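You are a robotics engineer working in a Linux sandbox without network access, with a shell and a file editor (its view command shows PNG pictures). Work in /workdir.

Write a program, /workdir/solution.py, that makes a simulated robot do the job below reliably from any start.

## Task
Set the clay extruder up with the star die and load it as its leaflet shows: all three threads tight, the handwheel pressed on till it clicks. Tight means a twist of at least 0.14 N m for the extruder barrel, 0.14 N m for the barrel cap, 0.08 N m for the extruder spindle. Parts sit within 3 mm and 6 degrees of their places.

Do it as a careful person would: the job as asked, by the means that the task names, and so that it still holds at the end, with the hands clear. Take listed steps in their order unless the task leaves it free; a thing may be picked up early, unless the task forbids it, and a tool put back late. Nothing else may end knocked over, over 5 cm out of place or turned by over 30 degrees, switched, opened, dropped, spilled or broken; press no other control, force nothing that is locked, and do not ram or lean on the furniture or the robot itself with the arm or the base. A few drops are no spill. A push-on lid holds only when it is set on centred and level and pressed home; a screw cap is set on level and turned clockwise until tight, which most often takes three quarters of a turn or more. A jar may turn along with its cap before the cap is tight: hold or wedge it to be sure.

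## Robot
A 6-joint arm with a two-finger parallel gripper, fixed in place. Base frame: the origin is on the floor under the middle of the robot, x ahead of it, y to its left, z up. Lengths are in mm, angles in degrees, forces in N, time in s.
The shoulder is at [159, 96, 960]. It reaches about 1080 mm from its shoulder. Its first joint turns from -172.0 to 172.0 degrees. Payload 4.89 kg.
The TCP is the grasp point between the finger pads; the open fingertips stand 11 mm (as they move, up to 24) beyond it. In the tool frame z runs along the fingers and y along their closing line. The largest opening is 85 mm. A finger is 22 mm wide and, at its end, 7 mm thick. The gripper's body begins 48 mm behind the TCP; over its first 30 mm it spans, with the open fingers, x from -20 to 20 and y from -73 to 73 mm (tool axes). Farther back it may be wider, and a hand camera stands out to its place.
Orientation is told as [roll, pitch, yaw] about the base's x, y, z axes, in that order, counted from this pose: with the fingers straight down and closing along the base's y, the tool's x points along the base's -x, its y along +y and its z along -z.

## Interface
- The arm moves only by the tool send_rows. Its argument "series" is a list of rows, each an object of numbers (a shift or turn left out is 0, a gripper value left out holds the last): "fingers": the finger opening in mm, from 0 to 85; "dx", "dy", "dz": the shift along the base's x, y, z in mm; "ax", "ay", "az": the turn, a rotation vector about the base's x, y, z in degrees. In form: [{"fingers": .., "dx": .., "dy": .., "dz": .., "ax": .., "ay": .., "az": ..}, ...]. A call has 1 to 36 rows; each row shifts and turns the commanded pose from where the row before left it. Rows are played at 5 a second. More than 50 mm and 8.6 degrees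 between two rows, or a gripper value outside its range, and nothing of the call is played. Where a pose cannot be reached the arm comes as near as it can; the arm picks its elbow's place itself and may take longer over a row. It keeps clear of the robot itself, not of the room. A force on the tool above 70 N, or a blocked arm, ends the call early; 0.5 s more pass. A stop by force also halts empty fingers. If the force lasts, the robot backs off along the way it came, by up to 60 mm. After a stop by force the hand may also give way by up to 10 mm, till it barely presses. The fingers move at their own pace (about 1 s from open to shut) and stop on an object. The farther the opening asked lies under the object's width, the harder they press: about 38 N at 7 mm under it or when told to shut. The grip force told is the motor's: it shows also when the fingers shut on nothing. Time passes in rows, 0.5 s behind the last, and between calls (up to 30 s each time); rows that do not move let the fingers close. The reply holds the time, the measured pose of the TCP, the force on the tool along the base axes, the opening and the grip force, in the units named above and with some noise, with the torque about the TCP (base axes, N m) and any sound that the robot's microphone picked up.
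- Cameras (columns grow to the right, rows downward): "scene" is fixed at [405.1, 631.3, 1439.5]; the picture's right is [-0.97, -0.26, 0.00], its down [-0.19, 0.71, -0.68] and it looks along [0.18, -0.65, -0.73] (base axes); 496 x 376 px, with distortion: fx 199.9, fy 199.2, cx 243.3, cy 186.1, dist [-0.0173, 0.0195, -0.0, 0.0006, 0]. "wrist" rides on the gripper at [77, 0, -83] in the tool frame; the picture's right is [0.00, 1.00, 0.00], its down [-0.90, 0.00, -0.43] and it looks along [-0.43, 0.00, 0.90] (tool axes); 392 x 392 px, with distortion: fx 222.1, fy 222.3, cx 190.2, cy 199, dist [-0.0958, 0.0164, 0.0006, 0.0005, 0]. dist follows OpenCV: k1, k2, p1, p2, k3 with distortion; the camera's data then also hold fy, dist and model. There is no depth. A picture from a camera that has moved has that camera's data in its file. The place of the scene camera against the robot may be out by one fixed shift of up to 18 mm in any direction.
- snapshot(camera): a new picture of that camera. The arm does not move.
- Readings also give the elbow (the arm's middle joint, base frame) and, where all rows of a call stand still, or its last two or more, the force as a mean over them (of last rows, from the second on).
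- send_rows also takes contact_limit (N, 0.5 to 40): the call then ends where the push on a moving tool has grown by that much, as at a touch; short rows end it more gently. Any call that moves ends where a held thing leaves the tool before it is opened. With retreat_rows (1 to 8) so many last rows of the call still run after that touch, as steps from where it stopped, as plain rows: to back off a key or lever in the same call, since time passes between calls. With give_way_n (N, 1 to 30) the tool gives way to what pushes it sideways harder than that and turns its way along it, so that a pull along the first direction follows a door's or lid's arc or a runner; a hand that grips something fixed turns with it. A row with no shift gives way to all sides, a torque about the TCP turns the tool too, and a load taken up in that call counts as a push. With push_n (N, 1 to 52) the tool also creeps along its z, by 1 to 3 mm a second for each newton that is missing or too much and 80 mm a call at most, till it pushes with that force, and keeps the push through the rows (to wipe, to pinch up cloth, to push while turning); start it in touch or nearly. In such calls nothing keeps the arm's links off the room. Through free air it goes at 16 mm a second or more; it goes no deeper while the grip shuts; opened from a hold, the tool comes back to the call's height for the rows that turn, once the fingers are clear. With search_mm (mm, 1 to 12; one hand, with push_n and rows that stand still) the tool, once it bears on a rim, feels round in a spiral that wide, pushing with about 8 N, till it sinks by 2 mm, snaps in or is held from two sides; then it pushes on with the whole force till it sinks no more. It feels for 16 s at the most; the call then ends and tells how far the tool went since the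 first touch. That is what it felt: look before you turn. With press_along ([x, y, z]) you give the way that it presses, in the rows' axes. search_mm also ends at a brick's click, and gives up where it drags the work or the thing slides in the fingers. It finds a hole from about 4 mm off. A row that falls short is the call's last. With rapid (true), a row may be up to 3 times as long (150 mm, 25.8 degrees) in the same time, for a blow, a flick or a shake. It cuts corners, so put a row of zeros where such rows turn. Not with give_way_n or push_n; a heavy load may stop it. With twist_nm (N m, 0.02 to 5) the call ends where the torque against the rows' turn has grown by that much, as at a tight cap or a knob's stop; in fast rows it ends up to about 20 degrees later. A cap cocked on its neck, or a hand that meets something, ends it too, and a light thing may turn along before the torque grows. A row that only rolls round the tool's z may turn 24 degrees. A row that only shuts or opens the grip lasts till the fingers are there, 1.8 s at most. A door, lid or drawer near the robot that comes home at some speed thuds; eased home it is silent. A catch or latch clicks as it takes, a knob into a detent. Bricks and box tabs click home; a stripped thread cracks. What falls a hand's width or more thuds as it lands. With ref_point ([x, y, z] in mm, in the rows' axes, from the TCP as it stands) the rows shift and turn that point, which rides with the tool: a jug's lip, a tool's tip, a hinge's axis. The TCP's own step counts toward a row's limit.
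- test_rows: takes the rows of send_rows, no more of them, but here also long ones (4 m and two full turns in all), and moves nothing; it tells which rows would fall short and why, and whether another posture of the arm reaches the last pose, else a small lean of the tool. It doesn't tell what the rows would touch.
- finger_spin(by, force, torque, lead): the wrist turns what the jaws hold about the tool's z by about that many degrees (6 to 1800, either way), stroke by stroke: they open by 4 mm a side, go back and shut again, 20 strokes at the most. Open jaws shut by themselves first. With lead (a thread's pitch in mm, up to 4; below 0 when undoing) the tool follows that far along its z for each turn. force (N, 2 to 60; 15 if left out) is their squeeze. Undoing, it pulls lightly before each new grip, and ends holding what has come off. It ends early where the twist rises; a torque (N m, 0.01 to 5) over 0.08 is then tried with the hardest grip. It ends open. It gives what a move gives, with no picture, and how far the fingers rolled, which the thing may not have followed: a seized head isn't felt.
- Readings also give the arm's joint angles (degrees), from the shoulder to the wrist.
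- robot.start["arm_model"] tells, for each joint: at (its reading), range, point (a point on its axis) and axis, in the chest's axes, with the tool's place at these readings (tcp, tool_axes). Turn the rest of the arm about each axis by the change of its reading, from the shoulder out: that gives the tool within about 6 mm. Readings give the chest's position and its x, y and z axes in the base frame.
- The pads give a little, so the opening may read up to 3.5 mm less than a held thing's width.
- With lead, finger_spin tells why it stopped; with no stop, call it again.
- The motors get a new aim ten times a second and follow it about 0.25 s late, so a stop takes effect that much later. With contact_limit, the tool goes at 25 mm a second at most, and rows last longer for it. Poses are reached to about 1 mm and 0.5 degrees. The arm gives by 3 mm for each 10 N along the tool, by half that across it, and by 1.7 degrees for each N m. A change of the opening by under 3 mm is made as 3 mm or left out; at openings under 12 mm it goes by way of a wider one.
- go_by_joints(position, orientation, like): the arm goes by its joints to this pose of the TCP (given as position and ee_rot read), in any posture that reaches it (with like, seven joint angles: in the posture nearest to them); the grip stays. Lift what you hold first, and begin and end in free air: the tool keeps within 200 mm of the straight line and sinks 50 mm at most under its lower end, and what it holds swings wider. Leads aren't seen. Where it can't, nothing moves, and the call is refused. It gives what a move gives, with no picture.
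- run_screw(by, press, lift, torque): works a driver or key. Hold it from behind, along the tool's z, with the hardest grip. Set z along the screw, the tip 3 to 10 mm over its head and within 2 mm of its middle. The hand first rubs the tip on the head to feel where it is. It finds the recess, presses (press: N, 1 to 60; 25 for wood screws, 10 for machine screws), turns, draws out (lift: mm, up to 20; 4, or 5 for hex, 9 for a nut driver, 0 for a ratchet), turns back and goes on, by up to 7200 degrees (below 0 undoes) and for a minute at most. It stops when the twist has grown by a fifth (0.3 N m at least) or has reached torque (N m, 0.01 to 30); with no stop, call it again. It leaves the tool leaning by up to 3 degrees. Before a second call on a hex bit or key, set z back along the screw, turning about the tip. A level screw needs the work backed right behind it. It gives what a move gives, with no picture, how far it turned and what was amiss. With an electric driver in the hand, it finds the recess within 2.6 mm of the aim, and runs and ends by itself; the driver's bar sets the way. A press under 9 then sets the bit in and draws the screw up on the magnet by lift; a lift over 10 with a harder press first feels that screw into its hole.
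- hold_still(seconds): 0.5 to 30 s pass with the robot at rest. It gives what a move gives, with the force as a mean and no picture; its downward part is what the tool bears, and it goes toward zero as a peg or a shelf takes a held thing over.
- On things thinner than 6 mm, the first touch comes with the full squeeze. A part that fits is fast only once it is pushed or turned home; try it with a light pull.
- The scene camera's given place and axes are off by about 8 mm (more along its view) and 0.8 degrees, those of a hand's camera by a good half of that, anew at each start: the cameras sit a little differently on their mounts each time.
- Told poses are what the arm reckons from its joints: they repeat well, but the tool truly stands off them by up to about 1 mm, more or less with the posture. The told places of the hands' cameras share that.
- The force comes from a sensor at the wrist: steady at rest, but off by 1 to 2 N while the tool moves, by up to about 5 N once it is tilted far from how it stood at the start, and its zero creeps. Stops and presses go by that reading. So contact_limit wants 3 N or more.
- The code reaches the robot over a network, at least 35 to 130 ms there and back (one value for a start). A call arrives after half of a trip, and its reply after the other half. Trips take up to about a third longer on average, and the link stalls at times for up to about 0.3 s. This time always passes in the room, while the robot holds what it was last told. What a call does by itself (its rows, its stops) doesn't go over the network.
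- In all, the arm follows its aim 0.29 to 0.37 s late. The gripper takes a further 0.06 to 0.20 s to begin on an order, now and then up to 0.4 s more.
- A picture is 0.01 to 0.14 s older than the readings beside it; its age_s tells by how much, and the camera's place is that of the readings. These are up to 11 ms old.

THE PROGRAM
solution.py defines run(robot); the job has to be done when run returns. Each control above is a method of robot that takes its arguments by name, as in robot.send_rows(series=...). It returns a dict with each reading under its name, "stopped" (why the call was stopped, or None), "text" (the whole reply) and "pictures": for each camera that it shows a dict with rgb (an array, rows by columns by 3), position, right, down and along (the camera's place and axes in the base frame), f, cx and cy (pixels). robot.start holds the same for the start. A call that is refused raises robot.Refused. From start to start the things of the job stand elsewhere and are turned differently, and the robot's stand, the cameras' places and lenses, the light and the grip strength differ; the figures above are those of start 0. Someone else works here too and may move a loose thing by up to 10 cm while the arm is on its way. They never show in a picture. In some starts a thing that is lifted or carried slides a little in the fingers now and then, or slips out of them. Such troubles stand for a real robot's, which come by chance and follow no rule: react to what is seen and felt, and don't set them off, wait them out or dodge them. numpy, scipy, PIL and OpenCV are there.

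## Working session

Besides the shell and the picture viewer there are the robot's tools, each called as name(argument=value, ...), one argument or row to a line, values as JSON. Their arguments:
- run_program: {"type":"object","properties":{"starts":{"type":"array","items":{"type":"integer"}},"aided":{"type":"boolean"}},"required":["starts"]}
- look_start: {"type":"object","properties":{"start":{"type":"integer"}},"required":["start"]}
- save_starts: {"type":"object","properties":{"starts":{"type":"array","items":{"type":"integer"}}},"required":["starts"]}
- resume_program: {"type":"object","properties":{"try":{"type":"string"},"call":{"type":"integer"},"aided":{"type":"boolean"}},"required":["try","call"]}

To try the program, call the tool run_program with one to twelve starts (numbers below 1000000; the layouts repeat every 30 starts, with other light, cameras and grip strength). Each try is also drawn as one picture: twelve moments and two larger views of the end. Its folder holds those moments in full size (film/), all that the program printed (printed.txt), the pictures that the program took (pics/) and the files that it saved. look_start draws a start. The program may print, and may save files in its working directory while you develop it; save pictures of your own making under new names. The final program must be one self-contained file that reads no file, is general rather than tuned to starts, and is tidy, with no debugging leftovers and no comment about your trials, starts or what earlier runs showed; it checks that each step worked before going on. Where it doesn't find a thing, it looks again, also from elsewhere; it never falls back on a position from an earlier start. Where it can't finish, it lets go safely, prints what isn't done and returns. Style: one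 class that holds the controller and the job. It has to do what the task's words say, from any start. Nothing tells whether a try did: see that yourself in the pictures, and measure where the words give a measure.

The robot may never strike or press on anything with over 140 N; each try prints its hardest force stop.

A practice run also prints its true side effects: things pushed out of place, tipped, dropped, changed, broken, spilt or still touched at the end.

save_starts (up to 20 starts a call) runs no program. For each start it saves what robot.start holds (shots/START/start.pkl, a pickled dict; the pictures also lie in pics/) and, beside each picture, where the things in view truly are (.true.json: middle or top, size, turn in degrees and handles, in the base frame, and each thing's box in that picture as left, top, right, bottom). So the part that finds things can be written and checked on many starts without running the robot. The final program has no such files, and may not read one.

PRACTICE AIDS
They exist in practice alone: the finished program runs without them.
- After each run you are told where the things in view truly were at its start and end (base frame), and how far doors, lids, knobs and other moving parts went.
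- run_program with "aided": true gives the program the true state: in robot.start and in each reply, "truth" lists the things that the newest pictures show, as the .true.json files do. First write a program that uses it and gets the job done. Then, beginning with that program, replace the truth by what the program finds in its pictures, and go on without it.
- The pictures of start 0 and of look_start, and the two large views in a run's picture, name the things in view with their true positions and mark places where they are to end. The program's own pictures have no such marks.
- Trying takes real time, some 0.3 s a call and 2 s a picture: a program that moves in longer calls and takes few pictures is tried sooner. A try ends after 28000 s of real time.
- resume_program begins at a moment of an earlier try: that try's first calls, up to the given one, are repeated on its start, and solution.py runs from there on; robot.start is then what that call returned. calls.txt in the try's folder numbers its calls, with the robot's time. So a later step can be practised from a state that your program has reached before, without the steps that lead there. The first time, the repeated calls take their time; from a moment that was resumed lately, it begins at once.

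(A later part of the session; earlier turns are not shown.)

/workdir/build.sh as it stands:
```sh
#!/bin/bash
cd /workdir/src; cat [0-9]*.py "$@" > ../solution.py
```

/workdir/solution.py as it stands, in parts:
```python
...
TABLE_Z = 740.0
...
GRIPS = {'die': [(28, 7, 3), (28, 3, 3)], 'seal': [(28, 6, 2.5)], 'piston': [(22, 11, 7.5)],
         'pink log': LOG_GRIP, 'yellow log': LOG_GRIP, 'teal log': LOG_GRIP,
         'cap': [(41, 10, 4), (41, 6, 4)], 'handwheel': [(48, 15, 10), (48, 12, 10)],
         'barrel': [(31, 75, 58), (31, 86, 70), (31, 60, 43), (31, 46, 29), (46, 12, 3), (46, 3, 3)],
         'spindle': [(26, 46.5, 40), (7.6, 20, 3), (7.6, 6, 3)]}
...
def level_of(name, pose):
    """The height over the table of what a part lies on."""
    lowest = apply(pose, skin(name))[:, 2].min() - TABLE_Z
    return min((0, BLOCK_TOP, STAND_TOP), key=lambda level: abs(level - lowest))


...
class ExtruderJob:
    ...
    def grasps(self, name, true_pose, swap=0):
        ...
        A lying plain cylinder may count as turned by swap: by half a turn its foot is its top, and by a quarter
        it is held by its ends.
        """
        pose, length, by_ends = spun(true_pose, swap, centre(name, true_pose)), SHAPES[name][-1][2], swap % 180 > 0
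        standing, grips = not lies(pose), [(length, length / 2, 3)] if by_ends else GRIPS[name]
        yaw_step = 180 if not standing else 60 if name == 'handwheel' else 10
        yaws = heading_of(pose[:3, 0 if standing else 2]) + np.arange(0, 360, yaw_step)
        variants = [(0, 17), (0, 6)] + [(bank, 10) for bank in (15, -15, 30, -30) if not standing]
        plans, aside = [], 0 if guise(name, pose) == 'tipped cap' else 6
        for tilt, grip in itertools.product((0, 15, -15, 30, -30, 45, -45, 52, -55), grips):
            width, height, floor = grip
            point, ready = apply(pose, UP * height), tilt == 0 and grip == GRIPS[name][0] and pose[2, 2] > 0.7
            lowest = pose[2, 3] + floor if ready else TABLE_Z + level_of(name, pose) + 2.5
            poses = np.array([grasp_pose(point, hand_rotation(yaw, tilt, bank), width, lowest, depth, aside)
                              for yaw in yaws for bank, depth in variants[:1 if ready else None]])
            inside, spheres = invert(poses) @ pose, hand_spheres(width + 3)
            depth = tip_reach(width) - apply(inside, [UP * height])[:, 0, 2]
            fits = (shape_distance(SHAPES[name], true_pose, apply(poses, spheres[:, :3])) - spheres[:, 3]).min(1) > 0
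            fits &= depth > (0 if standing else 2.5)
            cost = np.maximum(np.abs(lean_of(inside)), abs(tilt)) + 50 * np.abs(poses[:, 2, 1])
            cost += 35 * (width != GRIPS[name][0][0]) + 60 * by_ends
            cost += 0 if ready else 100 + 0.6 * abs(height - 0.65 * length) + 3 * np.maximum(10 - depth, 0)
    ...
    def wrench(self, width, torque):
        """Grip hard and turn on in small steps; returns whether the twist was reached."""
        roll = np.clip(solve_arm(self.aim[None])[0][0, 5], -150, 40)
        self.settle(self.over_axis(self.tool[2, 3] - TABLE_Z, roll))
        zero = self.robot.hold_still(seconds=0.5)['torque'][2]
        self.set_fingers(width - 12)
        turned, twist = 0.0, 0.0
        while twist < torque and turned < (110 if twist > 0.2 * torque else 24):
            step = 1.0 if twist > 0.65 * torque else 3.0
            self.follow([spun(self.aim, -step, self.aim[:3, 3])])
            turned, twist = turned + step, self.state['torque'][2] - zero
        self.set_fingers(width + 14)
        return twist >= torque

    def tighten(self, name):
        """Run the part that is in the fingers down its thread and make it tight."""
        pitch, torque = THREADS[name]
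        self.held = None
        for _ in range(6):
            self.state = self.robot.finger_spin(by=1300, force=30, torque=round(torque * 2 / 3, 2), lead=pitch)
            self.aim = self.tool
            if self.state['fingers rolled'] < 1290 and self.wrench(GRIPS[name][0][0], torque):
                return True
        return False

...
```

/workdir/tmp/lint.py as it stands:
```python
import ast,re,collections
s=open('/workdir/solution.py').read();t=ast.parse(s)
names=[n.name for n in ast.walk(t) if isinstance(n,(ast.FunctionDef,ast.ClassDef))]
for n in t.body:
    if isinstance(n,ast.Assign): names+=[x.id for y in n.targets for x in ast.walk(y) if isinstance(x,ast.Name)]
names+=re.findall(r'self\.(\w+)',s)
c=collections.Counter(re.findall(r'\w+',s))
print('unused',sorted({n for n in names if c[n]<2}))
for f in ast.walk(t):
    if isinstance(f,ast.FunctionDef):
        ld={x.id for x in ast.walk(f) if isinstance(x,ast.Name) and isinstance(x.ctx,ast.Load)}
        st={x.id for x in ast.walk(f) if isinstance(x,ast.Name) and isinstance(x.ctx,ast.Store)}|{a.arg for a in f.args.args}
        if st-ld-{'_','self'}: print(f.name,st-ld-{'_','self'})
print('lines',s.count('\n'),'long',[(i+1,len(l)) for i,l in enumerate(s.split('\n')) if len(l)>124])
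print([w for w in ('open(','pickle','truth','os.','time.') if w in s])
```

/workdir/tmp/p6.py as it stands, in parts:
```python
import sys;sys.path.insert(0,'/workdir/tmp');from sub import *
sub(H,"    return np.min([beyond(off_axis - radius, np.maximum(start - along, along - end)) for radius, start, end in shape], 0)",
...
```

```bash
cd /workdir; cat > tmp/p7.py <<'EOF'
import sys;sys.path.insert(0,'/workdir/tmp');from sub import *
sub(Ha,"            lowest = pose[2, 3] + floor if ready else TABLE_Z + level_of(name, pose) + 2.5\n","            lowest = pose[2, 3] + floor if ready else bottom\n")
sub(Ha,"        plans, aside = [], 0 if guise","        bottom = TABLE_Z + level_of(name, pose) + (1.2 if self.retries and length < 15 else 2.5)\n        plans, aside = [], 0 if guise")
sub(J,'"""Grip hard and turn on in small steps; returns whether the twist was reached."""','"""Grip hard and turn on in small steps, up to a torque; returns the twist that was reached."""')
sub(J,"        return twist >= torque\n","        return twist\n")
sub(J,'''            if self.state['fingers rolled'] < 1290 and self.wrench(GRIPS[name][0][0], torque):
                return True
''','''            twist = self.wrench(GRIPS[name][0][0], torque) if self.state['fingers rolled'] < 1290 else 0.0
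            if twist >= torque:
                print(f'The {name} is tight at {twist:.2f} N m.')
                return True
''')
EOF
python tmp/p7.py; ./build.sh; python tmp/lint.py; cp solution.py tmp/final_b.py
```

```text
unused ['__init__']
lines 1450 long []
[]
```

run_program(
  starts=[210,211,212,213,214,215,216,217,218,219,220,221],
)

```text
start 210: the program ran to its end; ended at 1107 s after 355 calls; force stops 0; side effects: none; picture: runs/041_start210/film.png
truly, at the start (base frame, mm): star die middle [530.0, 135.0, 746.0], turned 60.0 degrees; nylon seal middle [760.0, 329.0, 744.0], turned 124.0 degrees; pink clay log middle [687.0, 229.0, 748.0], turned 117.0 degrees; yellow clay log middle [626.0, 260.0, 748.0], turned -90.0 degrees; teal clay log middle [731.0, 200.0, 748.0], turned -142.0 degrees; white piston middle [962.0, 121.0, 747.0], turned -86.0 degrees; extruder barrel middle [818.0, 142.0, 760.0], turned -94.0 degrees; barrel cap middle [558.0, 241.0, 750.0], turned 177.0 degrees; extruder spindle middle [618.0, 60.0, 753.0], turned 103.0 degrees; red handwheel middle [909.0, 75.0, 750.0], turned 156.0 degrees
truly, at the end (base frame, mm): pink clay log middle [698.0, 132.0, 819.0], turned 117.0 degrees; yellow clay log middle [698.0, 133.0, 835.0], turned -72.0 degrees; teal clay log middle [698.0, 133.0, 851.0], turned -110.0 degrees; extruder barrel middle [698.0, 133.0, 835.0], turned 169.0 degrees; barrel cap middle [698.0, 133.0, 880.0], turned -179.0 degrees; extruder spindle middle [698.0, 133.0, 906.0], turned -140.0 degrees; red handwheel middle [698.0, 133.0, 939.0], turned 75.0 degrees; spindle block middle [811.0, 34.0, 758.0], turned -45.0 degrees; ribbon die middle [747.0, 274.0, 746.0],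 turned -45.0 degrees; hair die middle [662.0, 359.0, 746.0], turned -45.0 degrees; extruder leaflet middle [955.0, 344.0, 873.0], turned -46.0 degrees; green lid middle [405.0, 234.0, 746.0], turned -45.0 degrees
The barrel is tight at 0.53 N m.
The cap is tight at 0.39 N m.
The spindle is tight at 0.48 N m.
The extruder is set up and loaded.

start 211: the program ran to its end; ended at 1209 s after 393 calls; force stops 0; side effects: none; picture: runs/041_start211/film.png
truly, at the start (base frame, mm): star die middle [801.0, 27.0, 746.0], turned -31.0 degrees; nylon seal middle [833.0, -71.0, 744.0], turned 34.0 degrees; pink clay log middle [850.0, 145.0, 748.0], turned -28.0 degrees; yellow clay log middle [675.0, 0.0, 748.0], turned -106.0 degrees; teal clay log middle [714.0, 21.0, 748.0], turned 127.0 degrees; white piston middle [693.0, 107.0, 747.0], turned -47.0 degrees; extruder barrel middle [1070.0, -59.0, 760.0], turned -69.0 degrees; barrel cap middle [857.0, -177.0, 750.0], turned -94.0 degrees; extruder spindle middle [1041.0, 49.0, 753.0], turned 42.0 degrees; red handwheel middle [968.0, 88.0, 750.0], turned -71.0 degrees
truly, at the end (base frame, mm): nylon seal middle [840.0, 62.0, 807.0], turned 25.0 degrees; extruder barrel middle [839.0, 62.0, 835.0], turned 169.0 degrees; barrel cap middle [839.0, 62.0, 880.0], turned -52.0 degrees; extruder spindle middle [839.0, 62.0, 906.0], turned -152.0 degrees; red handwheel middle [839.0, 62.0, 939.0], turned -105.0 degrees; spindle block middle [953.0, -37.0, 758.0], turned -45.0 degrees; ribbon die middle [889.0, 203.0, 746.0], turned -45.0 degrees; hair die middle [804.0, 288.0, 746.0], turned -45.0 degrees; extruder leaflet middle [1116.0, 257.0, 873.0], turned -47.0 degrees; green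 lid middle [547.0, 164.0, 746.0], turned -45.0 degrees
The barrel is tight at 0.41 N m.
The cap is tight at 0.33 N m.
The spindle is tight at 0.22 N m.
The extruder is set up and loaded.

start 212: the program ran to its end; ended at 1165 s after 355 calls; force stops 0; side effects: none; picture: runs/041_start212/film.png
truly, at the start (base frame, mm): star die middle [955.0, -88.0, 746.0], turned 139.0 degrees; nylon seal middle [659.0, -213.0, 744.0], turned -12.0 degrees; pink clay log middle [617.0, -4.0, 748.0], turned 159.0 degrees; yellow clay log middle [644.0, -66.0, 748.0], turned -100.0 degrees; teal clay log middle [544.0, 1.0, 748.0], turned -31.0 degrees; white piston middle [727.0, 150.0, 747.0], turned -127.0 degrees; extruder barrel middle [878.0, 57.0, 760.0], turned -27.0 degrees; barrel cap middle [579.0, 66.0, 750.0], turned 31.0 degrees; extruder spindle middle [710.0, -148.0, 753.0], turned 76.0 degrees; red handwheel middle [827.0, -27.0, 750.0], turned -76.0 degrees; green lid middle [441.0, 57.0, 746.0], turned -45.0 degrees; red lid middle [389.0, 109.0, 746.0], turned -45.0 degrees; hair die middle [698.0, 182.0, 746.0], turned -45.0 degrees; wooden tray middle [581.0, 270.0, 752.0], turned -45.0 degrees; clay tub strip middle [390.0, 214.0, 755.0], turned -45.0 degrees; ribbon die middle [783.0, 97.0, 746.0], turned -45.0 degrees
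truly, at the end (base frame, mm): pink clay log middle [734.0, -45.0, 819.0], turned 179.0 degrees; yellow clay log middle [733.0, -44.0, 835.0], turned -79.0 degrees; teal clay log middle [734.0, -45.0, 851.0], turned -5.0 degrees; extruder barrel middle [733.0, -45.0, 835.0], turned -113.0 degrees; barrel cap middle [733.0, -45.0, 880.0], turned 56.0 degrees; extruder spindle middle [733.0, -45.0, 906.0], turned -127.0 degrees; red handwheel middle [733.0, -45.0, 939.0], turned -165.0 degrees; spindle block middle [846.0, -143.0, 758.0], turned -45.0 degrees; ribbon die middle [783.0, 97.0, 746.0], turned -45.0 degrees; hair die middle [698.0, 182.0, 746.0], turned -45.0 degrees; extruder leaflet middle [1001.0, 167.0, 873.0], turned -45.0 degrees; green lid middle [441.0, 57.0, 746.0], turned -45.0 degrees
The barrel is tight at 0.38 N m.
The cap is tight at 0.52 N m.
The spindle is tight at 0.41 N m.
The extruder is set up and loaded.

start 213: the program ran to its end; ended at 1262 s after 413 calls; force stops 0; side effects: none; picture: runs/041_start213/film.png
truly, at the start (base frame, mm): star die middle [948.0, -22.0, 746.0], turned 149.0 degrees; nylon seal middle [770.0, 153.0, 744.0], turned -49.0 degrees; pink clay log middle [699.0, -114.0, 748.0], turned 27.0 degrees; yellow clay log middle [965.0, -176.0, 748.0], turned 8.0 degrees; teal clay log middle [636.0, 138.0, 748.0], turned 56.0 degrees; white piston middle [843.0, -170.0, 747.0], turned 17.0 degrees; extruder barrel middle [700.0, 92.0, 760.0], turned 72.0 degrees; barrel cap middle [811.0, -227.0, 750.0], turned -53.0 degrees; extruder spindle middle [602.0, 36.0, 753.0], turned 39.0 degrees; red handwheel middle [1019.0, -49.0, 750.0], turned -21.0 degrees; green lid middle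 [476.0, 93.0, 746.0], turned -45.0 degrees; red lid middle [424.0, 144.0, 746.0], turned -45.0 degrees; clay tub strip middle [426.0, 249.0, 755.0], turned -45.0 degrees; purple lid middle [373.0, 196.0, 746.0], turned -45.0 degrees; hair die middle [733.0, 217.0, 746.0], turned -45.0 degrees; wooden tray middle [616.0, 306.0, 752.0], turned -45.0 degrees
truly, at the end (base frame, mm): nylon seal middle [769.0, -9.0, 807.0], turned -80.0 degrees; pink clay log middle [769.0, -9.0, 819.0], turned 77.0 degrees; yellow clay log middle [768.0, -9.0, 835.0], turned 68.0 degrees; teal clay log middle [769.0, -10.0, 851.0], turned 89.0 degrees; extruder barrel middle [769.0, -9.0, 835.0], turned -155.0 degrees; barrel cap middle [769.0, -9.0, 880.0], turned 7.0 degrees; extruder spindle middle [769.0, -9.0, 906.0], turned 116.0 degrees; red handwheel middle [769.0, -9.0, 939.0], turned 75.0 degrees; spindle block middle [882.0, -107.0, 758.0], turned -45.0 degrees; ribbon die middle [818.0, 133.0, 746.0], turned -45.0 degrees; hair die middle [733.0, 217.0, 746.0], turned -45.0 degrees; extruder leaflet middle [1016.0, 228.0, 873.0], turned -45.0 degrees; green lid middle [476.0, 93.0, 746.0], turned -45.0 degrees
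Trouble: the die slipped out of the fingers.
The barrel is tight at 0.64 N m.
The cap is tight at 0.39 N m.
The spindle is tight at 0.19 N m.
The extruder is set up and loaded.

start 214: the program ran to its end; ended at 1288 s after 431 calls; force stops 0; side effects: none; picture: runs/041_start214/film.png
truly, at the start (base frame, mm): star die middle [388.0, -444.0, 746.0], turned 89.0 degrees; nylon seal middle [724.0, -296.0, 744.0], turned 117.0 degrees; pink clay log middle [394.0, -541.0, 748.0], turned 65.0 degrees; yellow clay log middle [488.0, -403.0, 748.0], turned 104.0 degrees; teal clay log middle [607.0, -306.0, 748.0], turned -116.0 degrees; white piston middle [561.0, -661.0, 747.0], turned -40.0 degrees; extruder barrel middle [707.0, -415.0, 760.0], turned -175.0 degrees; barrel cap middle [413.0, -237.0, 750.0], turned -124.0 degrees; extruder spindle middle [685.0, -520.0, 753.0], turned 62.0 degrees; red handwheel middle [611.0, -399.0, 750.0], turned 89.0 degrees; spindle block middle [547.0, -550.0, 758.0], turned -90.0 degrees; ribbon die middle [672.0, -335.0, 746.0], turned -90.0 degrees; hair die middle [672.0, -215.0, 746.0], turned -90.0 degrees; green lid middle [402.0, -121.0, 746.0], turned -90.0 degrees; red lid middle [402.0, -48.0, 746.0], turned -90.0 degrees; extruder leaflet middle [876.0, -440.0, 873.0], turned -90.0 degrees
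truly, at the end (base frame, mm): nylon seal middle [537.0, -400.0, 807.0], turned 73.0 degrees; extruder barrel middle [537.0, -400.0, 835.0], turned 161.0 degrees; barrel cap middle [537.0, -400.0, 880.0], turned -88.0 degrees; extruder spindle middle [537.0, -400.0, 906.0], turned 99.0 degrees; red handwheel middle [537.0, -400.0, 939.0], turned 151.0 degrees; spindle block middle [547.0, -550.0, 758.0], turned -90.0 degrees; ribbon die middle [672.0, -335.0, 746.0], turned -90.0 degrees; hair die middle [672.0, -215.0, 746.0], turned -90.0 degrees; extruder leaflet middle [876.0, -440.0, 873.0], turned -90.0 degrees; green lid middle [402.0, -121.0, 746.0], turned -90.0 degrees
The barrel is tight at 0.70 N m.
The cap is tight at 0.39 N m.
The spindle is tight at 0.21 N m.
The extruder is set up and loaded.

start 215: the program ran to its end; ended at 1097 s after 344 calls; force stops 0; side effects: none; picture: runs/041_start215/film.png
truly, at the start (base frame, mm): star die middle [664.0, 27.0, 746.0], turned -63.0 degrees; nylon seal middle [892.0, 120.0, 744.0], turned 157.0 degrees; pink clay log middle [584.0, 193.0, 748.0], turned 29.0 degrees; yellow clay log middle [610.0, 57.0, 748.0], turned -156.0 degrees; teal clay log middle [519.0, 143.0, 748.0], turned -156.0 degrees; white piston middle [460.0, 169.0, 747.0], turned -166.0 degrees; extruder barrel middle [761.0, -74.0, 760.0], turned 163.0 degrees; barrel cap middle [831.0, 144.0, 750.0], turned -127.0 degrees; extruder spindle middle [758.0, 172.0, 753.0], turned -173.0 degrees; red handwheel middle [641.0, 251.0, 750.0], turned 6.0 degrees; green lid middle [405.0, 234.0, 746.0], turned -45.0 degrees; red lid middle [354.0, 286.0, 746.0], turned -45.0 degrees; purple lid middle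 [302.0, 337.0, 746.0], turned -45.0 degrees; clay tub strip middle [355.0, 390.0, 755.0], turned -45.0 degrees; blue lid middle [250.0, 389.0, 746.0], turned -45.0 degrees; wooden tray middle [546.0, 447.0, 752.0], turned -45.0 degrees
truly, at the end (base frame, mm): nylon seal middle [698.0, 132.0, 807.0], turned 128.0 degrees; extruder barrel middle [698.0, 132.0, 835.0], turned 34.0 degrees; barrel cap middle [698.0, 132.0, 880.0], turned -97.0 degrees; extruder spindle middle [698.0, 132.0, 906.0], turned -150.0 degrees; red handwheel middle [698.0, 132.0, 939.0], turned -45.0 degrees; spindle block middle [811.0, 34.0, 758.0], turned -45.0 degrees; ribbon die middle [747.0, 274.0, 746.0], turned -45.0 degrees; extruder leaflet middle [946.0, 285.0, 873.0], turned -46.0 degrees; hair die middle [663.0, 359.0, 746.0], turned -45.0 degrees; green lid middle [405.0, 234.0, 746.0], turned -45.0 degrees
Trouble: the barrel has been moved.
The barrel is tight at 0.78 N m.
The cap is tight at 0.44 N m.
The spindle is tight at 0.37 N m.
The extruder is set up and loaded.

start 216: the program ran to its end; ended at 1143 s after 358 calls; force stops 0; side effects: none; picture: runs/041_start216/film.png
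truly, at the start (base frame, mm): star die middle [591.0, 261.0, 746.0], turned 90.0 degrees; nylon seal middle [742.0, 271.0, 744.0], turned 39.0 degrees; pink clay log middle [620.0, -51.0, 748.0], turned -29.0 degrees; yellow clay log middle [731.0, -112.0, 748.0], turned -155.0 degrees; teal clay log middle [670.0, -64.0, 748.0], turned -56.0 degrees; white piston middle [556.0, -5.0, 747.0], turned 136.0 degrees; extruder barrel middle [737.0, 162.0, 760.0], turned -16.0 degrees; barrel cap middle [534.0, 61.0, 750.0], turned 135.0 degrees; extruder spindle middle [509.0, 194.0, 753.0], turned 92.0 degrees; red handwheel middle [627.0, 37.0, 750.0], turned -50.0 degrees; clay tub strip middle [284.0, 390.0, 755.0], turned -45.0 degrees; purple lid middle [231.0, 337.0, 746.0], turned -45.0 degrees; red lid middle [283.0, 286.0, 746.0], turned -45.0 degrees; blue lid middle [180.0, 389.0, 746.0], turned -45.0 degrees; wooden tray middle [475.0, 447.0, 752.0], turned -45.0 degrees; green lid middle [334.0, 234.0, 746.0], turned -45.0 degrees
truly, at the end (base frame, mm): nylon seal middle [627.0, 132.0, 807.0], turned 0.0 degrees; extruder barrel middle [627.0, 132.0, 835.0], turned 126.0 degrees; barrel cap middle [627.0, 132.0, 880.0], turned 176.0 degrees; red handwheel middle [627.0, 132.0, 939.0], turned -164.0 degrees; spindle block middle [741.0, 33.0, 758.0], turned -45.0 degrees; ribbon die middle [677.0, 274.0, 746.0], turned -45.0 degrees; hair die middle [592.0, 359.0, 746.0], turned -45.0 degrees; extruder leaflet middle [908.0, 330.0, 873.0], turned -46.0 degrees; green lid middle [334.0, 234.0, 746.0], turned -45.0 degrees
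The barrel is tight at 0.71 N m.
The cap is tight at 0.44 N m.
The spindle is tight at 0.51 N m.
The extruder is set up and loaded.

start 217: the program ran to its end; ended at 1238 s after 399 calls; force stops 0; side effects: none; picture: runs/041_start217/film.png
truly, at the start (base frame, mm): star die middle [870.0, 101.0, 746.0], turned -135.0 degrees; nylon seal middle [627.0, 164.0, 744.0], turned 1.0 degrees; pink clay log middle [674.0, 35.0, 748.0], turned -51.0 degrees; yellow clay log middle [782.0, -151.0, 748.0], turned 87.0 degrees; teal clay log middle [542.0, 116.0, 748.0], turned -104.0 degrees; white piston middle [622.0, 9.0, 747.0], turned -108.0 degrees; extruder barrel middle [971.0, 88.0, 760.0], turned -106.0 degrees; barrel cap middle [777.0, 123.0, 750.0], turned 7.0 degrees; extruder spindle middle [887.0, -73.0, 753.0], turned 101.0 degrees; red handwheel middle [727.0, -37.0, 750.0], turned -54.0 degrees; green lid middle [441.0, 199.0, 746.0], turned -45.0 degrees; hair die middle [698.0, 323.0, 746.0], turned -45.0 degrees; red lid middle [389.0, 250.0, 746.0], turned -45.0 degrees; ribbon die middle [783.0, 238.0, 746.0], turned -45.0 degrees; wooden tray middle [581.0, 412.0, 752.0], turned -45.0 degrees; clay tub strip middle [390.0, 355.0, 755.0], turned -45.0 degrees
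truly, at the end (base frame, mm): nylon seal middle [734.0, 97.0, 807.0], turned -39.0 degrees; extruder barrel middle [733.0, 97.0, 835.0], turned -174.0 degrees; barrel cap middle [733.0, 97.0, 880.0], turned 157.0 degrees; red handwheel middle [733.0, 97.0, 939.0], turned -105.0 degrees; spindle block middle [847.0, -2.0, 758.0], turned -45.0 degrees; ribbon die middle [783.0, 238.0, 746.0], turned -45.0 degrees; hair die middle [698.0, 323.0, 746.0], turned -45.0 degrees; extruder leaflet middle [1001.0, 308.0, 873.0], turned -45.0 degrees; green lid middle [441.0, 199.0, 746.0], turned -45.0 degrees
The barrel is tight at 0.34 N m.
The cap is tight at 0.41 N m.
The spindle is tight at 0.27 N m.
The extruder is set up and loaded.

start 218: the program ran to its end; ended at 1056 s after 332 calls; force stops 0; side effects: none; picture: runs/041_start218/film.png
truly, at the start (base frame, mm): star die middle [677.0, 243.0, 746.0], turned 143.0 degrees; nylon seal middle [917.0, -106.0, 744.0], turned 118.0 degrees; pink clay log middle [783.0, -123.0, 748.0], turned 45.0 degrees; yellow clay log middle [610.0, 63.0, 748.0], turned -173.0 degrees; teal clay log middle [778.0, -51.0, 748.0], turned -57.0 degrees; white piston middle [736.0, -78.0, 747.0], turned -140.0 degrees; extruder barrel middle [626.0, 150.0, 760.0], turned -93.0 degrees; barrel cap middle [808.0, 11.0, 750.0], turned 118.0 degrees; extruder spindle middle [726.0, 87.0, 753.0], turned -4.0 degrees; red handwheel middle [776.0, 220.0, 750.0], turned 18.0 degrees
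truly, at the end (base frame, mm): pink clay log middle [804.0, 97.0, 819.0], turned 107.0 degrees; teal clay log middle [804.0, 96.0, 851.0], turned -16.0 degrees; extruder barrel middle [804.0, 97.0, 835.0], turned -161.0 degrees; barrel cap middle [804.0, 97.0, 880.0], turned 98.0 degrees; extruder spindle middle [804.0, 97.0, 906.0], turned 132.0 degrees; red handwheel middle [804.0, 97.0, 939.0], turned -45.0 degrees; spindle block middle [917.0, -3.0, 758.0], turned -45.0 degrees; ribbon die middle [853.0, 238.0, 746.0], turned -45.0 degrees; extruder leaflet middle [1025.0, 299.0, 873.0], turned -55.0 degrees; hair die middle [769.0, 323.0, 746.0], turned -45.0 degrees; green lid middle [511.0, 199.0, 746.0], turned -45.0 degrees
The barrel is tight at 0.50 N m.
The cap is tight at 0.50 N m.
The spindle is tight at 0.41 N m.
The extruder is set up and loaded.

start 219: the program ran to its end; ended at 1102 s after 341 calls; force stops 0; side effects: none; picture: runs/041_start219/film.png
truly, at the start (base frame, mm): star die middle [806.0, 279.0, 746.0], turned -138.0 degrees; nylon seal middle [827.0, -20.0, 744.0], turned 144.0 degrees; pink clay log middle [768.0, 23.0, 748.0], turned 64.0 degrees; yellow clay log middle [677.0, 149.0, 748.0], turned -21.0 degrees; teal clay log middle [691.0, -4.0, 748.0], turned -46.0 degrees; white piston middle [656.0, 99.0, 747.0], turned 91.0 degrees; extruder barrel middle [891.0, 116.0, 760.0], turned -3.0 degrees; barrel cap middle [905.0, -129.0, 750.0], turned 82.0 degrees; extruder spindle middle [1032.0, 51.0, 753.0], turned 55.0 degrees; red handwheel middle [930.0, 199.0, 750.0], turned -166.0 degrees; blue lid middle [356.0, 354.0, 746.0], turned -45.0 degrees; clay tub strip middle [461.0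, 355.0, 755.0], turned -45.0 degrees; tea towel middle [445.0, 589.0, 756.0], its own corners [[422.0, 620.0, 741.0], [422.0, 485.0, 757.0], [490.0, 500.0, 741.0], [433.0, 696.0, 742.0]], 29% lying open; purple lid middle [408.0, 302.0, 746.0], turned -45.0 degrees; red lid middle [460.0, 250.0, 746.0], turned -45.0 degrees; wooden tray middle [652.0, 412.0, 752.0], turned -45.0 degrees
truly, at the end (base frame, mm): nylon seal middle [804.0, 97.0, 807.0], turned 135.0 degrees; pink clay log middle [804.0, 97.0, 819.0], turned 91.0 degrees; teal clay log middle [803.0, 97.0, 851.0], turned -5.0 degrees; extruder barrel middle [804.0, 97.0, 835.0], turned -90.0 degrees; barrel cap middle [804.0, 97.0, 880.0], turned 122.0 degrees; extruder spindle middle [804.0, 97.0, 906.0], turned 130.0 degrees; red handwheel middle [804.0, 97.0, 939.0], turned 135.0 degrees; spindle block middle [917.0, -2.0, 758.0], turned -45.0 degrees; ribbon die middle [853.0, 238.0, 746.0], turned -45.0 degrees; hair die middle [769.0, 323.0, 746.0], turned -45.0 degrees; extruder leaflet middle [1049.0, 312.0, 873.0], turned -41.0 degrees; green lid middle [511.0, 199.0, 746.0], turned -45.0 degrees
Trouble: the barrel has been moved.
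The barrel is tight at 0.52 N m.
The cap is tight at 0.52 N m.
The spindle is tight at 0.27 N m.
The extruder is set up and loaded.

start 220: the program ran to its end; ended at 1303 s after 426 calls; force stops 0; side effects: none; picture: runs/041_start220/film.png
truly, at the start (base frame, mm): star die middle [773.0, 228.0, 746.0], turned -62.0 degrees; nylon seal middle [590.0, 150.0, 744.0], turned 47.0 degrees; pink clay log middle [595.0, 46.0, 748.0], turned 129.0 degrees; yellow clay log middle [769.0, 345.0, 748.0], turned 131.0 degrees; teal clay log middle [709.0, 303.0, 748.0], turned 29.0 degrees; white piston middle [534.0, 106.0, 747.0], turned 110.0 degrees; extruder barrel middle [616.0, 247.0, 760.0], turned -175.0 degrees; barrel cap middle [489.0, 221.0, 750.0], turned 32.0 degrees; extruder spindle middle [879.0, 100.0, 753.0], turned 48.0 degrees; red handwheel middle [965.0, 78.0, 750.0], turned 101.0 degrees; clay tub strip middle [355.0, 390.0, 755.0], turned -45.0 degrees; blue lid middle [250.0, 389.0, 746.0], turned -45.0 degrees; purple lid middle [302.0, 337.0, 746.0], turned -45.0 degrees; red lid middle [354.0, 286.0, 746.0], turned -45.0 degrees; tea towel middle [339.0, 624.0, 756.0], its own corners [[316.0, 655.0, 741.0], [316.0, 521.0, 757.0], [384.0, 535.0, 741.0], [327.0, 731.0, 742.0]], 29% lying open; green lid middle [405.0, 234.0, 746.0], turned -45.0 degrees
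truly, at the end (base frame, mm): pink clay log middle [698.0, 132.0, 819.0], turned 178.0 degrees; yellow clay log middle [698.0, 133.0, 835.0], turned 56.0 degrees; teal clay log middle [697.0, 132.0, 851.0], turned 36.0 degrees; extruder barrel middle [698.0, 132.0, 835.0], turned 24.0 degrees; barrel cap middle [698.0, 132.0, 880.0], turned 52.0 degrees; extruder spindle middle [698.0, 132.0, 906.0], turned -136.0 degrees; red handwheel middle [698.0, 132.0, 939.0], turned 135.0 degrees; spindle block middle [811.0, 33.0, 758.0], turned -45.0 degrees; ribbon die middle [746.0, 271.0, 746.0], turned -46.0 degrees; hair die middle [663.0, 359.0, 746.0], turned -45.0 degrees; extruder leaflet middle [933.0, 377.0, 873.0], turned -45.0 degrees; green lid middle [405.0, 234.0, 746.0], turned -45.0 degrees
The barrel is tight at 0.37 N m.
Trouble: the yellow log slipped out of the fingers.
The cap is tight at 0.44 N m.
Trouble: the spindle does not go in.
The spindle is tight at 0.31 N m.
Trouble: the handwheel slipped out of the fingers.
The extruder is set up and loaded.

start 221: the program ran to its end; ended at 1283 s after 405 calls; force stops 0; side effects: none; picture: runs/041_start221/film.png
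truly, at the start (base frame, mm): star die middle [398.0, 453.0, 746.0], turned 75.0 degrees; nylon seal middle [528.0, 440.0, 744.0], turned 106.0 degrees; pink clay log middle [426.0, 534.0, 748.0], turned 68.0 degrees; yellow clay log middle [473.0, 656.0, 748.0], turned 41.0 degrees; teal clay log middle [301.0, 513.0, 748.0], turned -17.0 degrees; white piston middle [266.0, 721.0, 747.0], turned -1.0 degrees; extruder barrel middle [335.0, 644.0, 760.0], turned -20.0 degrees; barrel cap middle [633.0, 735.0, 750.0], turned 161.0 degrees; extruder spindle middle [229.0, 549.0, 753.0], turned 103.0 degrees; red handwheel middle [503.0, 509.0, 750.0], turned -28.0 degrees; clay tub strip middle [-25.0, 527.0, 755.0], turned 0.0 degrees; purple lid middle [-25.0, 452.0, 746.0], turned 0.0 degrees; blue lid middle [-98.0, 452.0, 746.0], turned 0.0 degrees; red lid middle [48.0, 452.0, 746.0], turned 0.0 degrees; tea towel middle [-202.0, 681.0, 756.0], its own corners [[-240.0, 686.0, 741.0], [-145.0, 592.0, 757.0], [-107.0, 650.0, 741.0], [-286.0, 748.0, 742.0]], 29% lying open; wooden tray middle [70.0, 702.0, 752.0], turned 0.0 degrees
truly, at the end (base frame, mm): nylon seal middle [400.0, 587.0, 807.0], turned 116.0 degrees; yellow clay log middle [399.0, 587.0, 835.0], turned 59.0 degrees; extruder barrel middle [400.0, 587.0, 835.0], turned -98.0 degrees; barrel cap middle [400.0, 587.0, 880.0], turned -165.0 degrees; extruder spindle middle [400.0, 587.0, 906.0], turned 150.0 degrees; red handwheel middle [400.0, 587.0, 939.0], turned -60.0 degrees; spindle block middle [550.0, 597.0, 758.0], turned 0.0 degrees; ribbon die middle [335.0, 722.0, 746.0], turned 0.0 degrees; hair die middle [215.0, 722.0, 746.0], turned 0.0 degrees; extruder leaflet middle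 [449.0, 918.0, 873.0], turned -1.0 degrees; green lid middle [121.0, 452.0, 746.0], turned 0.0 degrees
The barrel is tight at 0.43 N m.
The cap is tight at 0.43 N m.
The spindle is tight at 0.40 N m.
The extruder is set up and loaded.
```

```bash
cd /workdir; grep -il "crack" runs/*/log.txt | head; python - <<'EOF'
import glob,re
for f in sorted(glob.glob('runs/031_*/log.txt'))[:7]:
    L=open(f).read().split('\n');out=[]
    for i,l in enumerate(L):
        if l.startswith(' wrench'):
            k=i
            while 'hold_still' not in L[k]: k-=1
            out.append([float(re.search(r'Tz(\S+)',x).group(1)) for x in L[k:i-1] if 'Tz' in x])
    print(f[5:16],out)
EOF
grep -n "finger_spin\|hold_still" runs/031_start80/log.txt | cut -c1-260 | head -8
```

```text
031_start67 [[0.0, 0.01, 0.24, 0.23, 0.25, 0.25, 0.24, 0.26, 0.35], [0.0, 0.0, 0.25, 0.44], [0.01, 0.02, 0.02, 0.01, 0.0, 0.02, 0.04, 0.02, 0.02, 0.02], [0.0, -0.01, 0.02, 0.02, 0.02, 0.02, 0.02, 0.01, 0.03, 0.02], [0.0, 0.0, 0.16, 0.15, 0.16, 0.45]]
031_start69 [[0.0, 0.01, 0.26, 0.23, 0.43], [0.01, -0.01, 0.22, 0.22, 0.43], [0.0, 0.02, 0.02, 0.03, 0.01, 0.02, 0.03, 0.01, 0.02, 0.03], [0.0, 0.01, 0.02, 0.03, 0.02, 0.02, 0.02, 0.03, 0.02, 0.03], [0.01, -0.01, 0.16, 0.15, 0.17, 0.15, 0.69]]
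031_start80 [[-0.02, 0.0, 0.24, 0.24, 0.24, 0.24, 0.24, 0.46], [0.01, -0.01, 0.21, 0.21, 0.22, 0.19, 0.24, 0.35], [0.0, 0.02, 0.03, 0.02, 0.02, 0.02, 0.04, 0.02, 0.01, 0.03], [0.0, 0.0, 0.01, 0.01, 0.03, 0.02, 0.01, 0.01, 0.01, 0.02], [-0.01, 0.0, 0.16, 0.16, 0.15, 0.16, 0.34]]
031_start82 [[0.01, 0.02, 0.24, 0.24, 0.26, 0.24, 0.25, 0.27, 0.26, 0.56], [0.0, -0.01, 0.23, 0.23, 0.52], [0.02, 0.0, 0.04, 0.05, 0.02, 0.04, 0.03, 0.03, 0.03, 0.01], [0.02, 0.02, 0.04, 0.01, 0.03, 0.04, 0.02, 0.01, 0.05, 0.02], [0.01, 0.01, 0.15, 0.15, 0.16, 0.17, 0.35]]
031_start83 [[0.0, 0.01, 0.24, 0.24, 0.24, 0.66], [0.0, 0.01, 0.25, 0.25, 0.67], [0.01, 0.02, 0.01, 0.02, 0.02, 0.02, 0.04, 0.02, 0.03, 0.01], [0.01, 0.01, 0.03, 0.02, 0.01, 0.03, 0.02, 0.01, 0.03, 0.02], [0.01, 0.01, 0.16, 0.16, 0.16, 0.16, 0.15, 0.37]]
031_start84 [[0.0, -0.01, 0.24, 0.41], [-0.01, -0.01, 0.48], [0.02, -0.01, 0.01, 0.0, 0.0, 0.0, 0.02, 0.0, 0.02, 0.01], [0.01, 0.01, 0.01, 0.0, 0.01, 0.0, 0.01, 0.01, 0.02, 0.01], [-0.01, 0.02, 0.14, 0.12, 0.14, 0.17]]
031_start85 [[-0.03, -0.02, 0.21, 0.2, 0.23, 0.23, 0.24, 0.25, 0.24, 0.52], [-0.01, -0.02, 0.23, 0.18, 0.21, 0.22, 0.19, 0.23, 0.54], [-0.02, -0.01, 0.0, 0.0, 0.02, -0.01, 0.0, -0.01, -0.01, -0.01], [-0.01, -0.01, 0.0, 0.01, 0.0, 0.0, 0.0, -0.02, 0.0, 0.01], [-0.03, -0.01, 0.12, 0.13, 0.12, 0.12, 0.23]]
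142:   #113 t364 finger_spin{'by': 1300, 'force': 30, 'torque': 0.2, 'lead': 1.5} p[ -0.1   0.1 134.2] F[0.2, 0.4, 0.2] Tz-0.01 w46.2 fingers rolled: 973.0 strokes: 8 stopped: the twist at the wrist rose to the torque asked for
144:   #115 t368 hold_still{'seconds': 0.5} p[ -0.1   0.1 134.2] F[0.0, 0.1, 0.4] Tz-0.02 w46.2 
319:   #247 t709 finger_spin{'by': 1300, 'force': 30, 'torque': 0.2, 'lead': 1.5} p[ -0.2   0.3 158.7] F[-0.6, 0.0, -0.1] Tz0.01 w62.5 fingers rolled: 973.0 strokes: 8 stopped: the twist at the wrist rose to the torque asked for
321:   #249 t712 hold_still{'seconds': 0.5} p[ -0.1   0.3 158.9] F[-0.4, 0.4, 0.3] Tz0.01 w62.5 
401:   #313 t919 finger_spin{'by': 1300, 'force': 30, 'torque': 0.12, 'lead': 1.2} p[  0.1  -0.  203.2] F[-0.4, 0.3, 0.1] Tz-0.01 w38.1 fingers rolled: 1020.0 strokes: 7
403:   #315 t925 hold_still{'seconds': 0.5} p[ -0.    0.1 203.2] F[-0.2, 0.4, -0.2] Tz0.0 w38.1 
415:   #326 t1009 finger_spin{'by': 1300, 'force': 30, 'torque': 0.12, 'lead': 1.2} p[  0.    0.1 200.8] F[0.0, 0.1, 0.3] Tz0.01 w38.9 fingers rolled: 990.0 strokes: 7
417:   #328 t1015 hold_still{'seconds': 0.5} p[ -0.1  -0.2 200.4] F[-0.3, 0.2, -0.3] Tz0.0 w38.9 
```

```bash
cd /workdir; grep -n "hold_still" runs/031_start80/log.txt | cut -c1-100; cat > solution.py <<'EOF'
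def run(robot):
    robot.send_rows(series=[{'fingers':14}]);out=[]
    for i in range(22):
        r=robot.send_rows(series=[{'az':-1.0},{},{}]);out.append(r['torque'][2])
        if 'heard' in r['text']: print(i,[l for l in r['text'].split('\n') if 'heard' in l])
    print(out)
    robot.send_rows(series=[{'fingers':42}]);robot.send_rows(series=[{'dz':20}]*3)
EOF
```

```text
144:   #115 t368 hold_still{'seconds': 0.5} p[ -0.1   0.1 134.2] F[0.0, 0.1, 0.4] Tz-0.02 w46.2 
321:   #249 t712 hold_still{'seconds': 0.5} p[ -0.1   0.3 158.9] F[-0.4, 0.4, 0.3] Tz0.01 w62.5 
403:   #315 t925 hold_still{'seconds': 0.5} p[ -0.    0.1 203.2] F[-0.2, 0.4, -0.2] Tz0.0 w38.1 
417:   #328 t1015 hold_still{'seconds': 0.5} p[ -0.1  -0.2 200.4] F[-0.3, 0.2, -0.3] Tz0.0 w38.9 
431:   #341 t1046 hold_still{'seconds': 0.5} p[  0.    0.1 200.7] F[-0.3, 0.4, 0.2] Tz-0.01 w38.9 
```

resume_program(
  try="031_start80",
  call=341,
  aided=true,
)

```text
start 80: the program ran to its end; ended at 1080 s after 25 calls; force stops 0; side effects: none; picture: runs/042_start80/film.png
truly, at the start (base frame, mm): star die middle [600.0, 182.0, 746.0], turned -148.0 degrees; nylon seal middle [931.0, 240.0, 744.0], turned -152.0 degrees; pink clay log middle [680.0, 304.0, 748.0], turned 106.0 degrees; yellow clay log middle [632.0, 100.0, 748.0], turned -17.0 degrees; teal clay log middle [792.0, 442.0, 748.0], turned 130.0 degrees; white piston middle [857.0, -79.0, 747.0], turned 9.0 degrees; extruder barrel middle [765.0, 93.0, 760.0], turned 147.0 degrees; barrel cap middle [933.0, 154.0, 750.0], turned -38.0 degrees; extruder spindle middle [675.0, 207.0, 753.0], turned -81.0 degrees; red handwheel middle [846.0, 20.0, 750.0], turned 134.0 degrees; red lid middle [460.0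, 321.0, 746.0], turned -45.0 degrees; purple lid middle [408.0, 373.0, 746.0], turned -45.0 degrees; green lid middle [511.0, 269.0, 746.0], turned -45.0 degrees; clay tub strip middle [461.0, 426.0, 755.0], turned -45.0 degrees; blue lid middle [356.0, 424.0, 746.0], turned -45.0 degrees; wooden tray middle [652.0, 482.0, 752.0], turned -45.0 degrees
truly, at the end (base frame, mm): nylon seal middle [804.0, 168.0, 807.0], turned -177.0 degrees; pink clay log middle [804.0, 168.0, 819.0], turned 148.0 degrees; extruder barrel middle [804.0, 168.0, 835.0], turned 59.0 degrees; barrel cap middle [804.0, 168.0, 880.0], turned -3.0 degrees; extruder spindle middle [804.0, 168.0, 906.0], turned -161.0 degrees; red handwheel middle [846.0, 20.0, 750.0], turned 134.0 degrees; spindle block middle [917.0, 68.0, 758.0], turned -45.0 degrees; ribbon die middle [853.0, 309.0, 746.0], turned -45.0 degrees; hair die middle [769.0, 394.0, 746.0], turned -45.0 degrees; extruder leaflet middle [1074.0, 383.0, 873.0], turned -45.0 degrees; green lid middle [511.0, 269.0, 746.0], turned -45.0 degrees; wooden tray middle [652.0, 482.0, 752.0], turned -45.0 degrees
[0.16, 0.16, 0.15, 0.15, 0.16, 0.15, 0.34, 0.34, 0.29, 0.31, 0.28, 0.25, 0.23, 0.22, 0.19, 0.13, 0.16, 0.2, 0.26, 0.33, 0.39, 0.42]
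```

```bash
cd /workdir; cp tmp/final_b.py solution.py
```

```text
(no output)
```

```bash
cd /workdir; cmp solution.py tmp/final_b.py && cmp solution.py runs/041_start221/solution.py && echo "solution.py is the build that ran in batch 041"; python tmp/lint.py
python - <<'EOF'
import cv2,numpy as np,glob
ims=[]
for d in sorted(glob.glob('runs/041_*')):
    im=cv2.imread(d+'/film.png')[600:,760:1160];im=cv2.resize(im,(320,320),interpolation=cv2.INTER_AREA)
    cv2.putText(im,d[-3:],(5,312),0,.7,(255,255,255),2);ims.append(im)
cv2.imwrite('tmp/ends041.png',np.vstack([np.hstack(ims[i:i+4]) for i in range(0,12,4)]))
EOF
```

```text
solution.py is the build that ran in batch 041
unused ['__init__']
lines 1450 long []
[]
```

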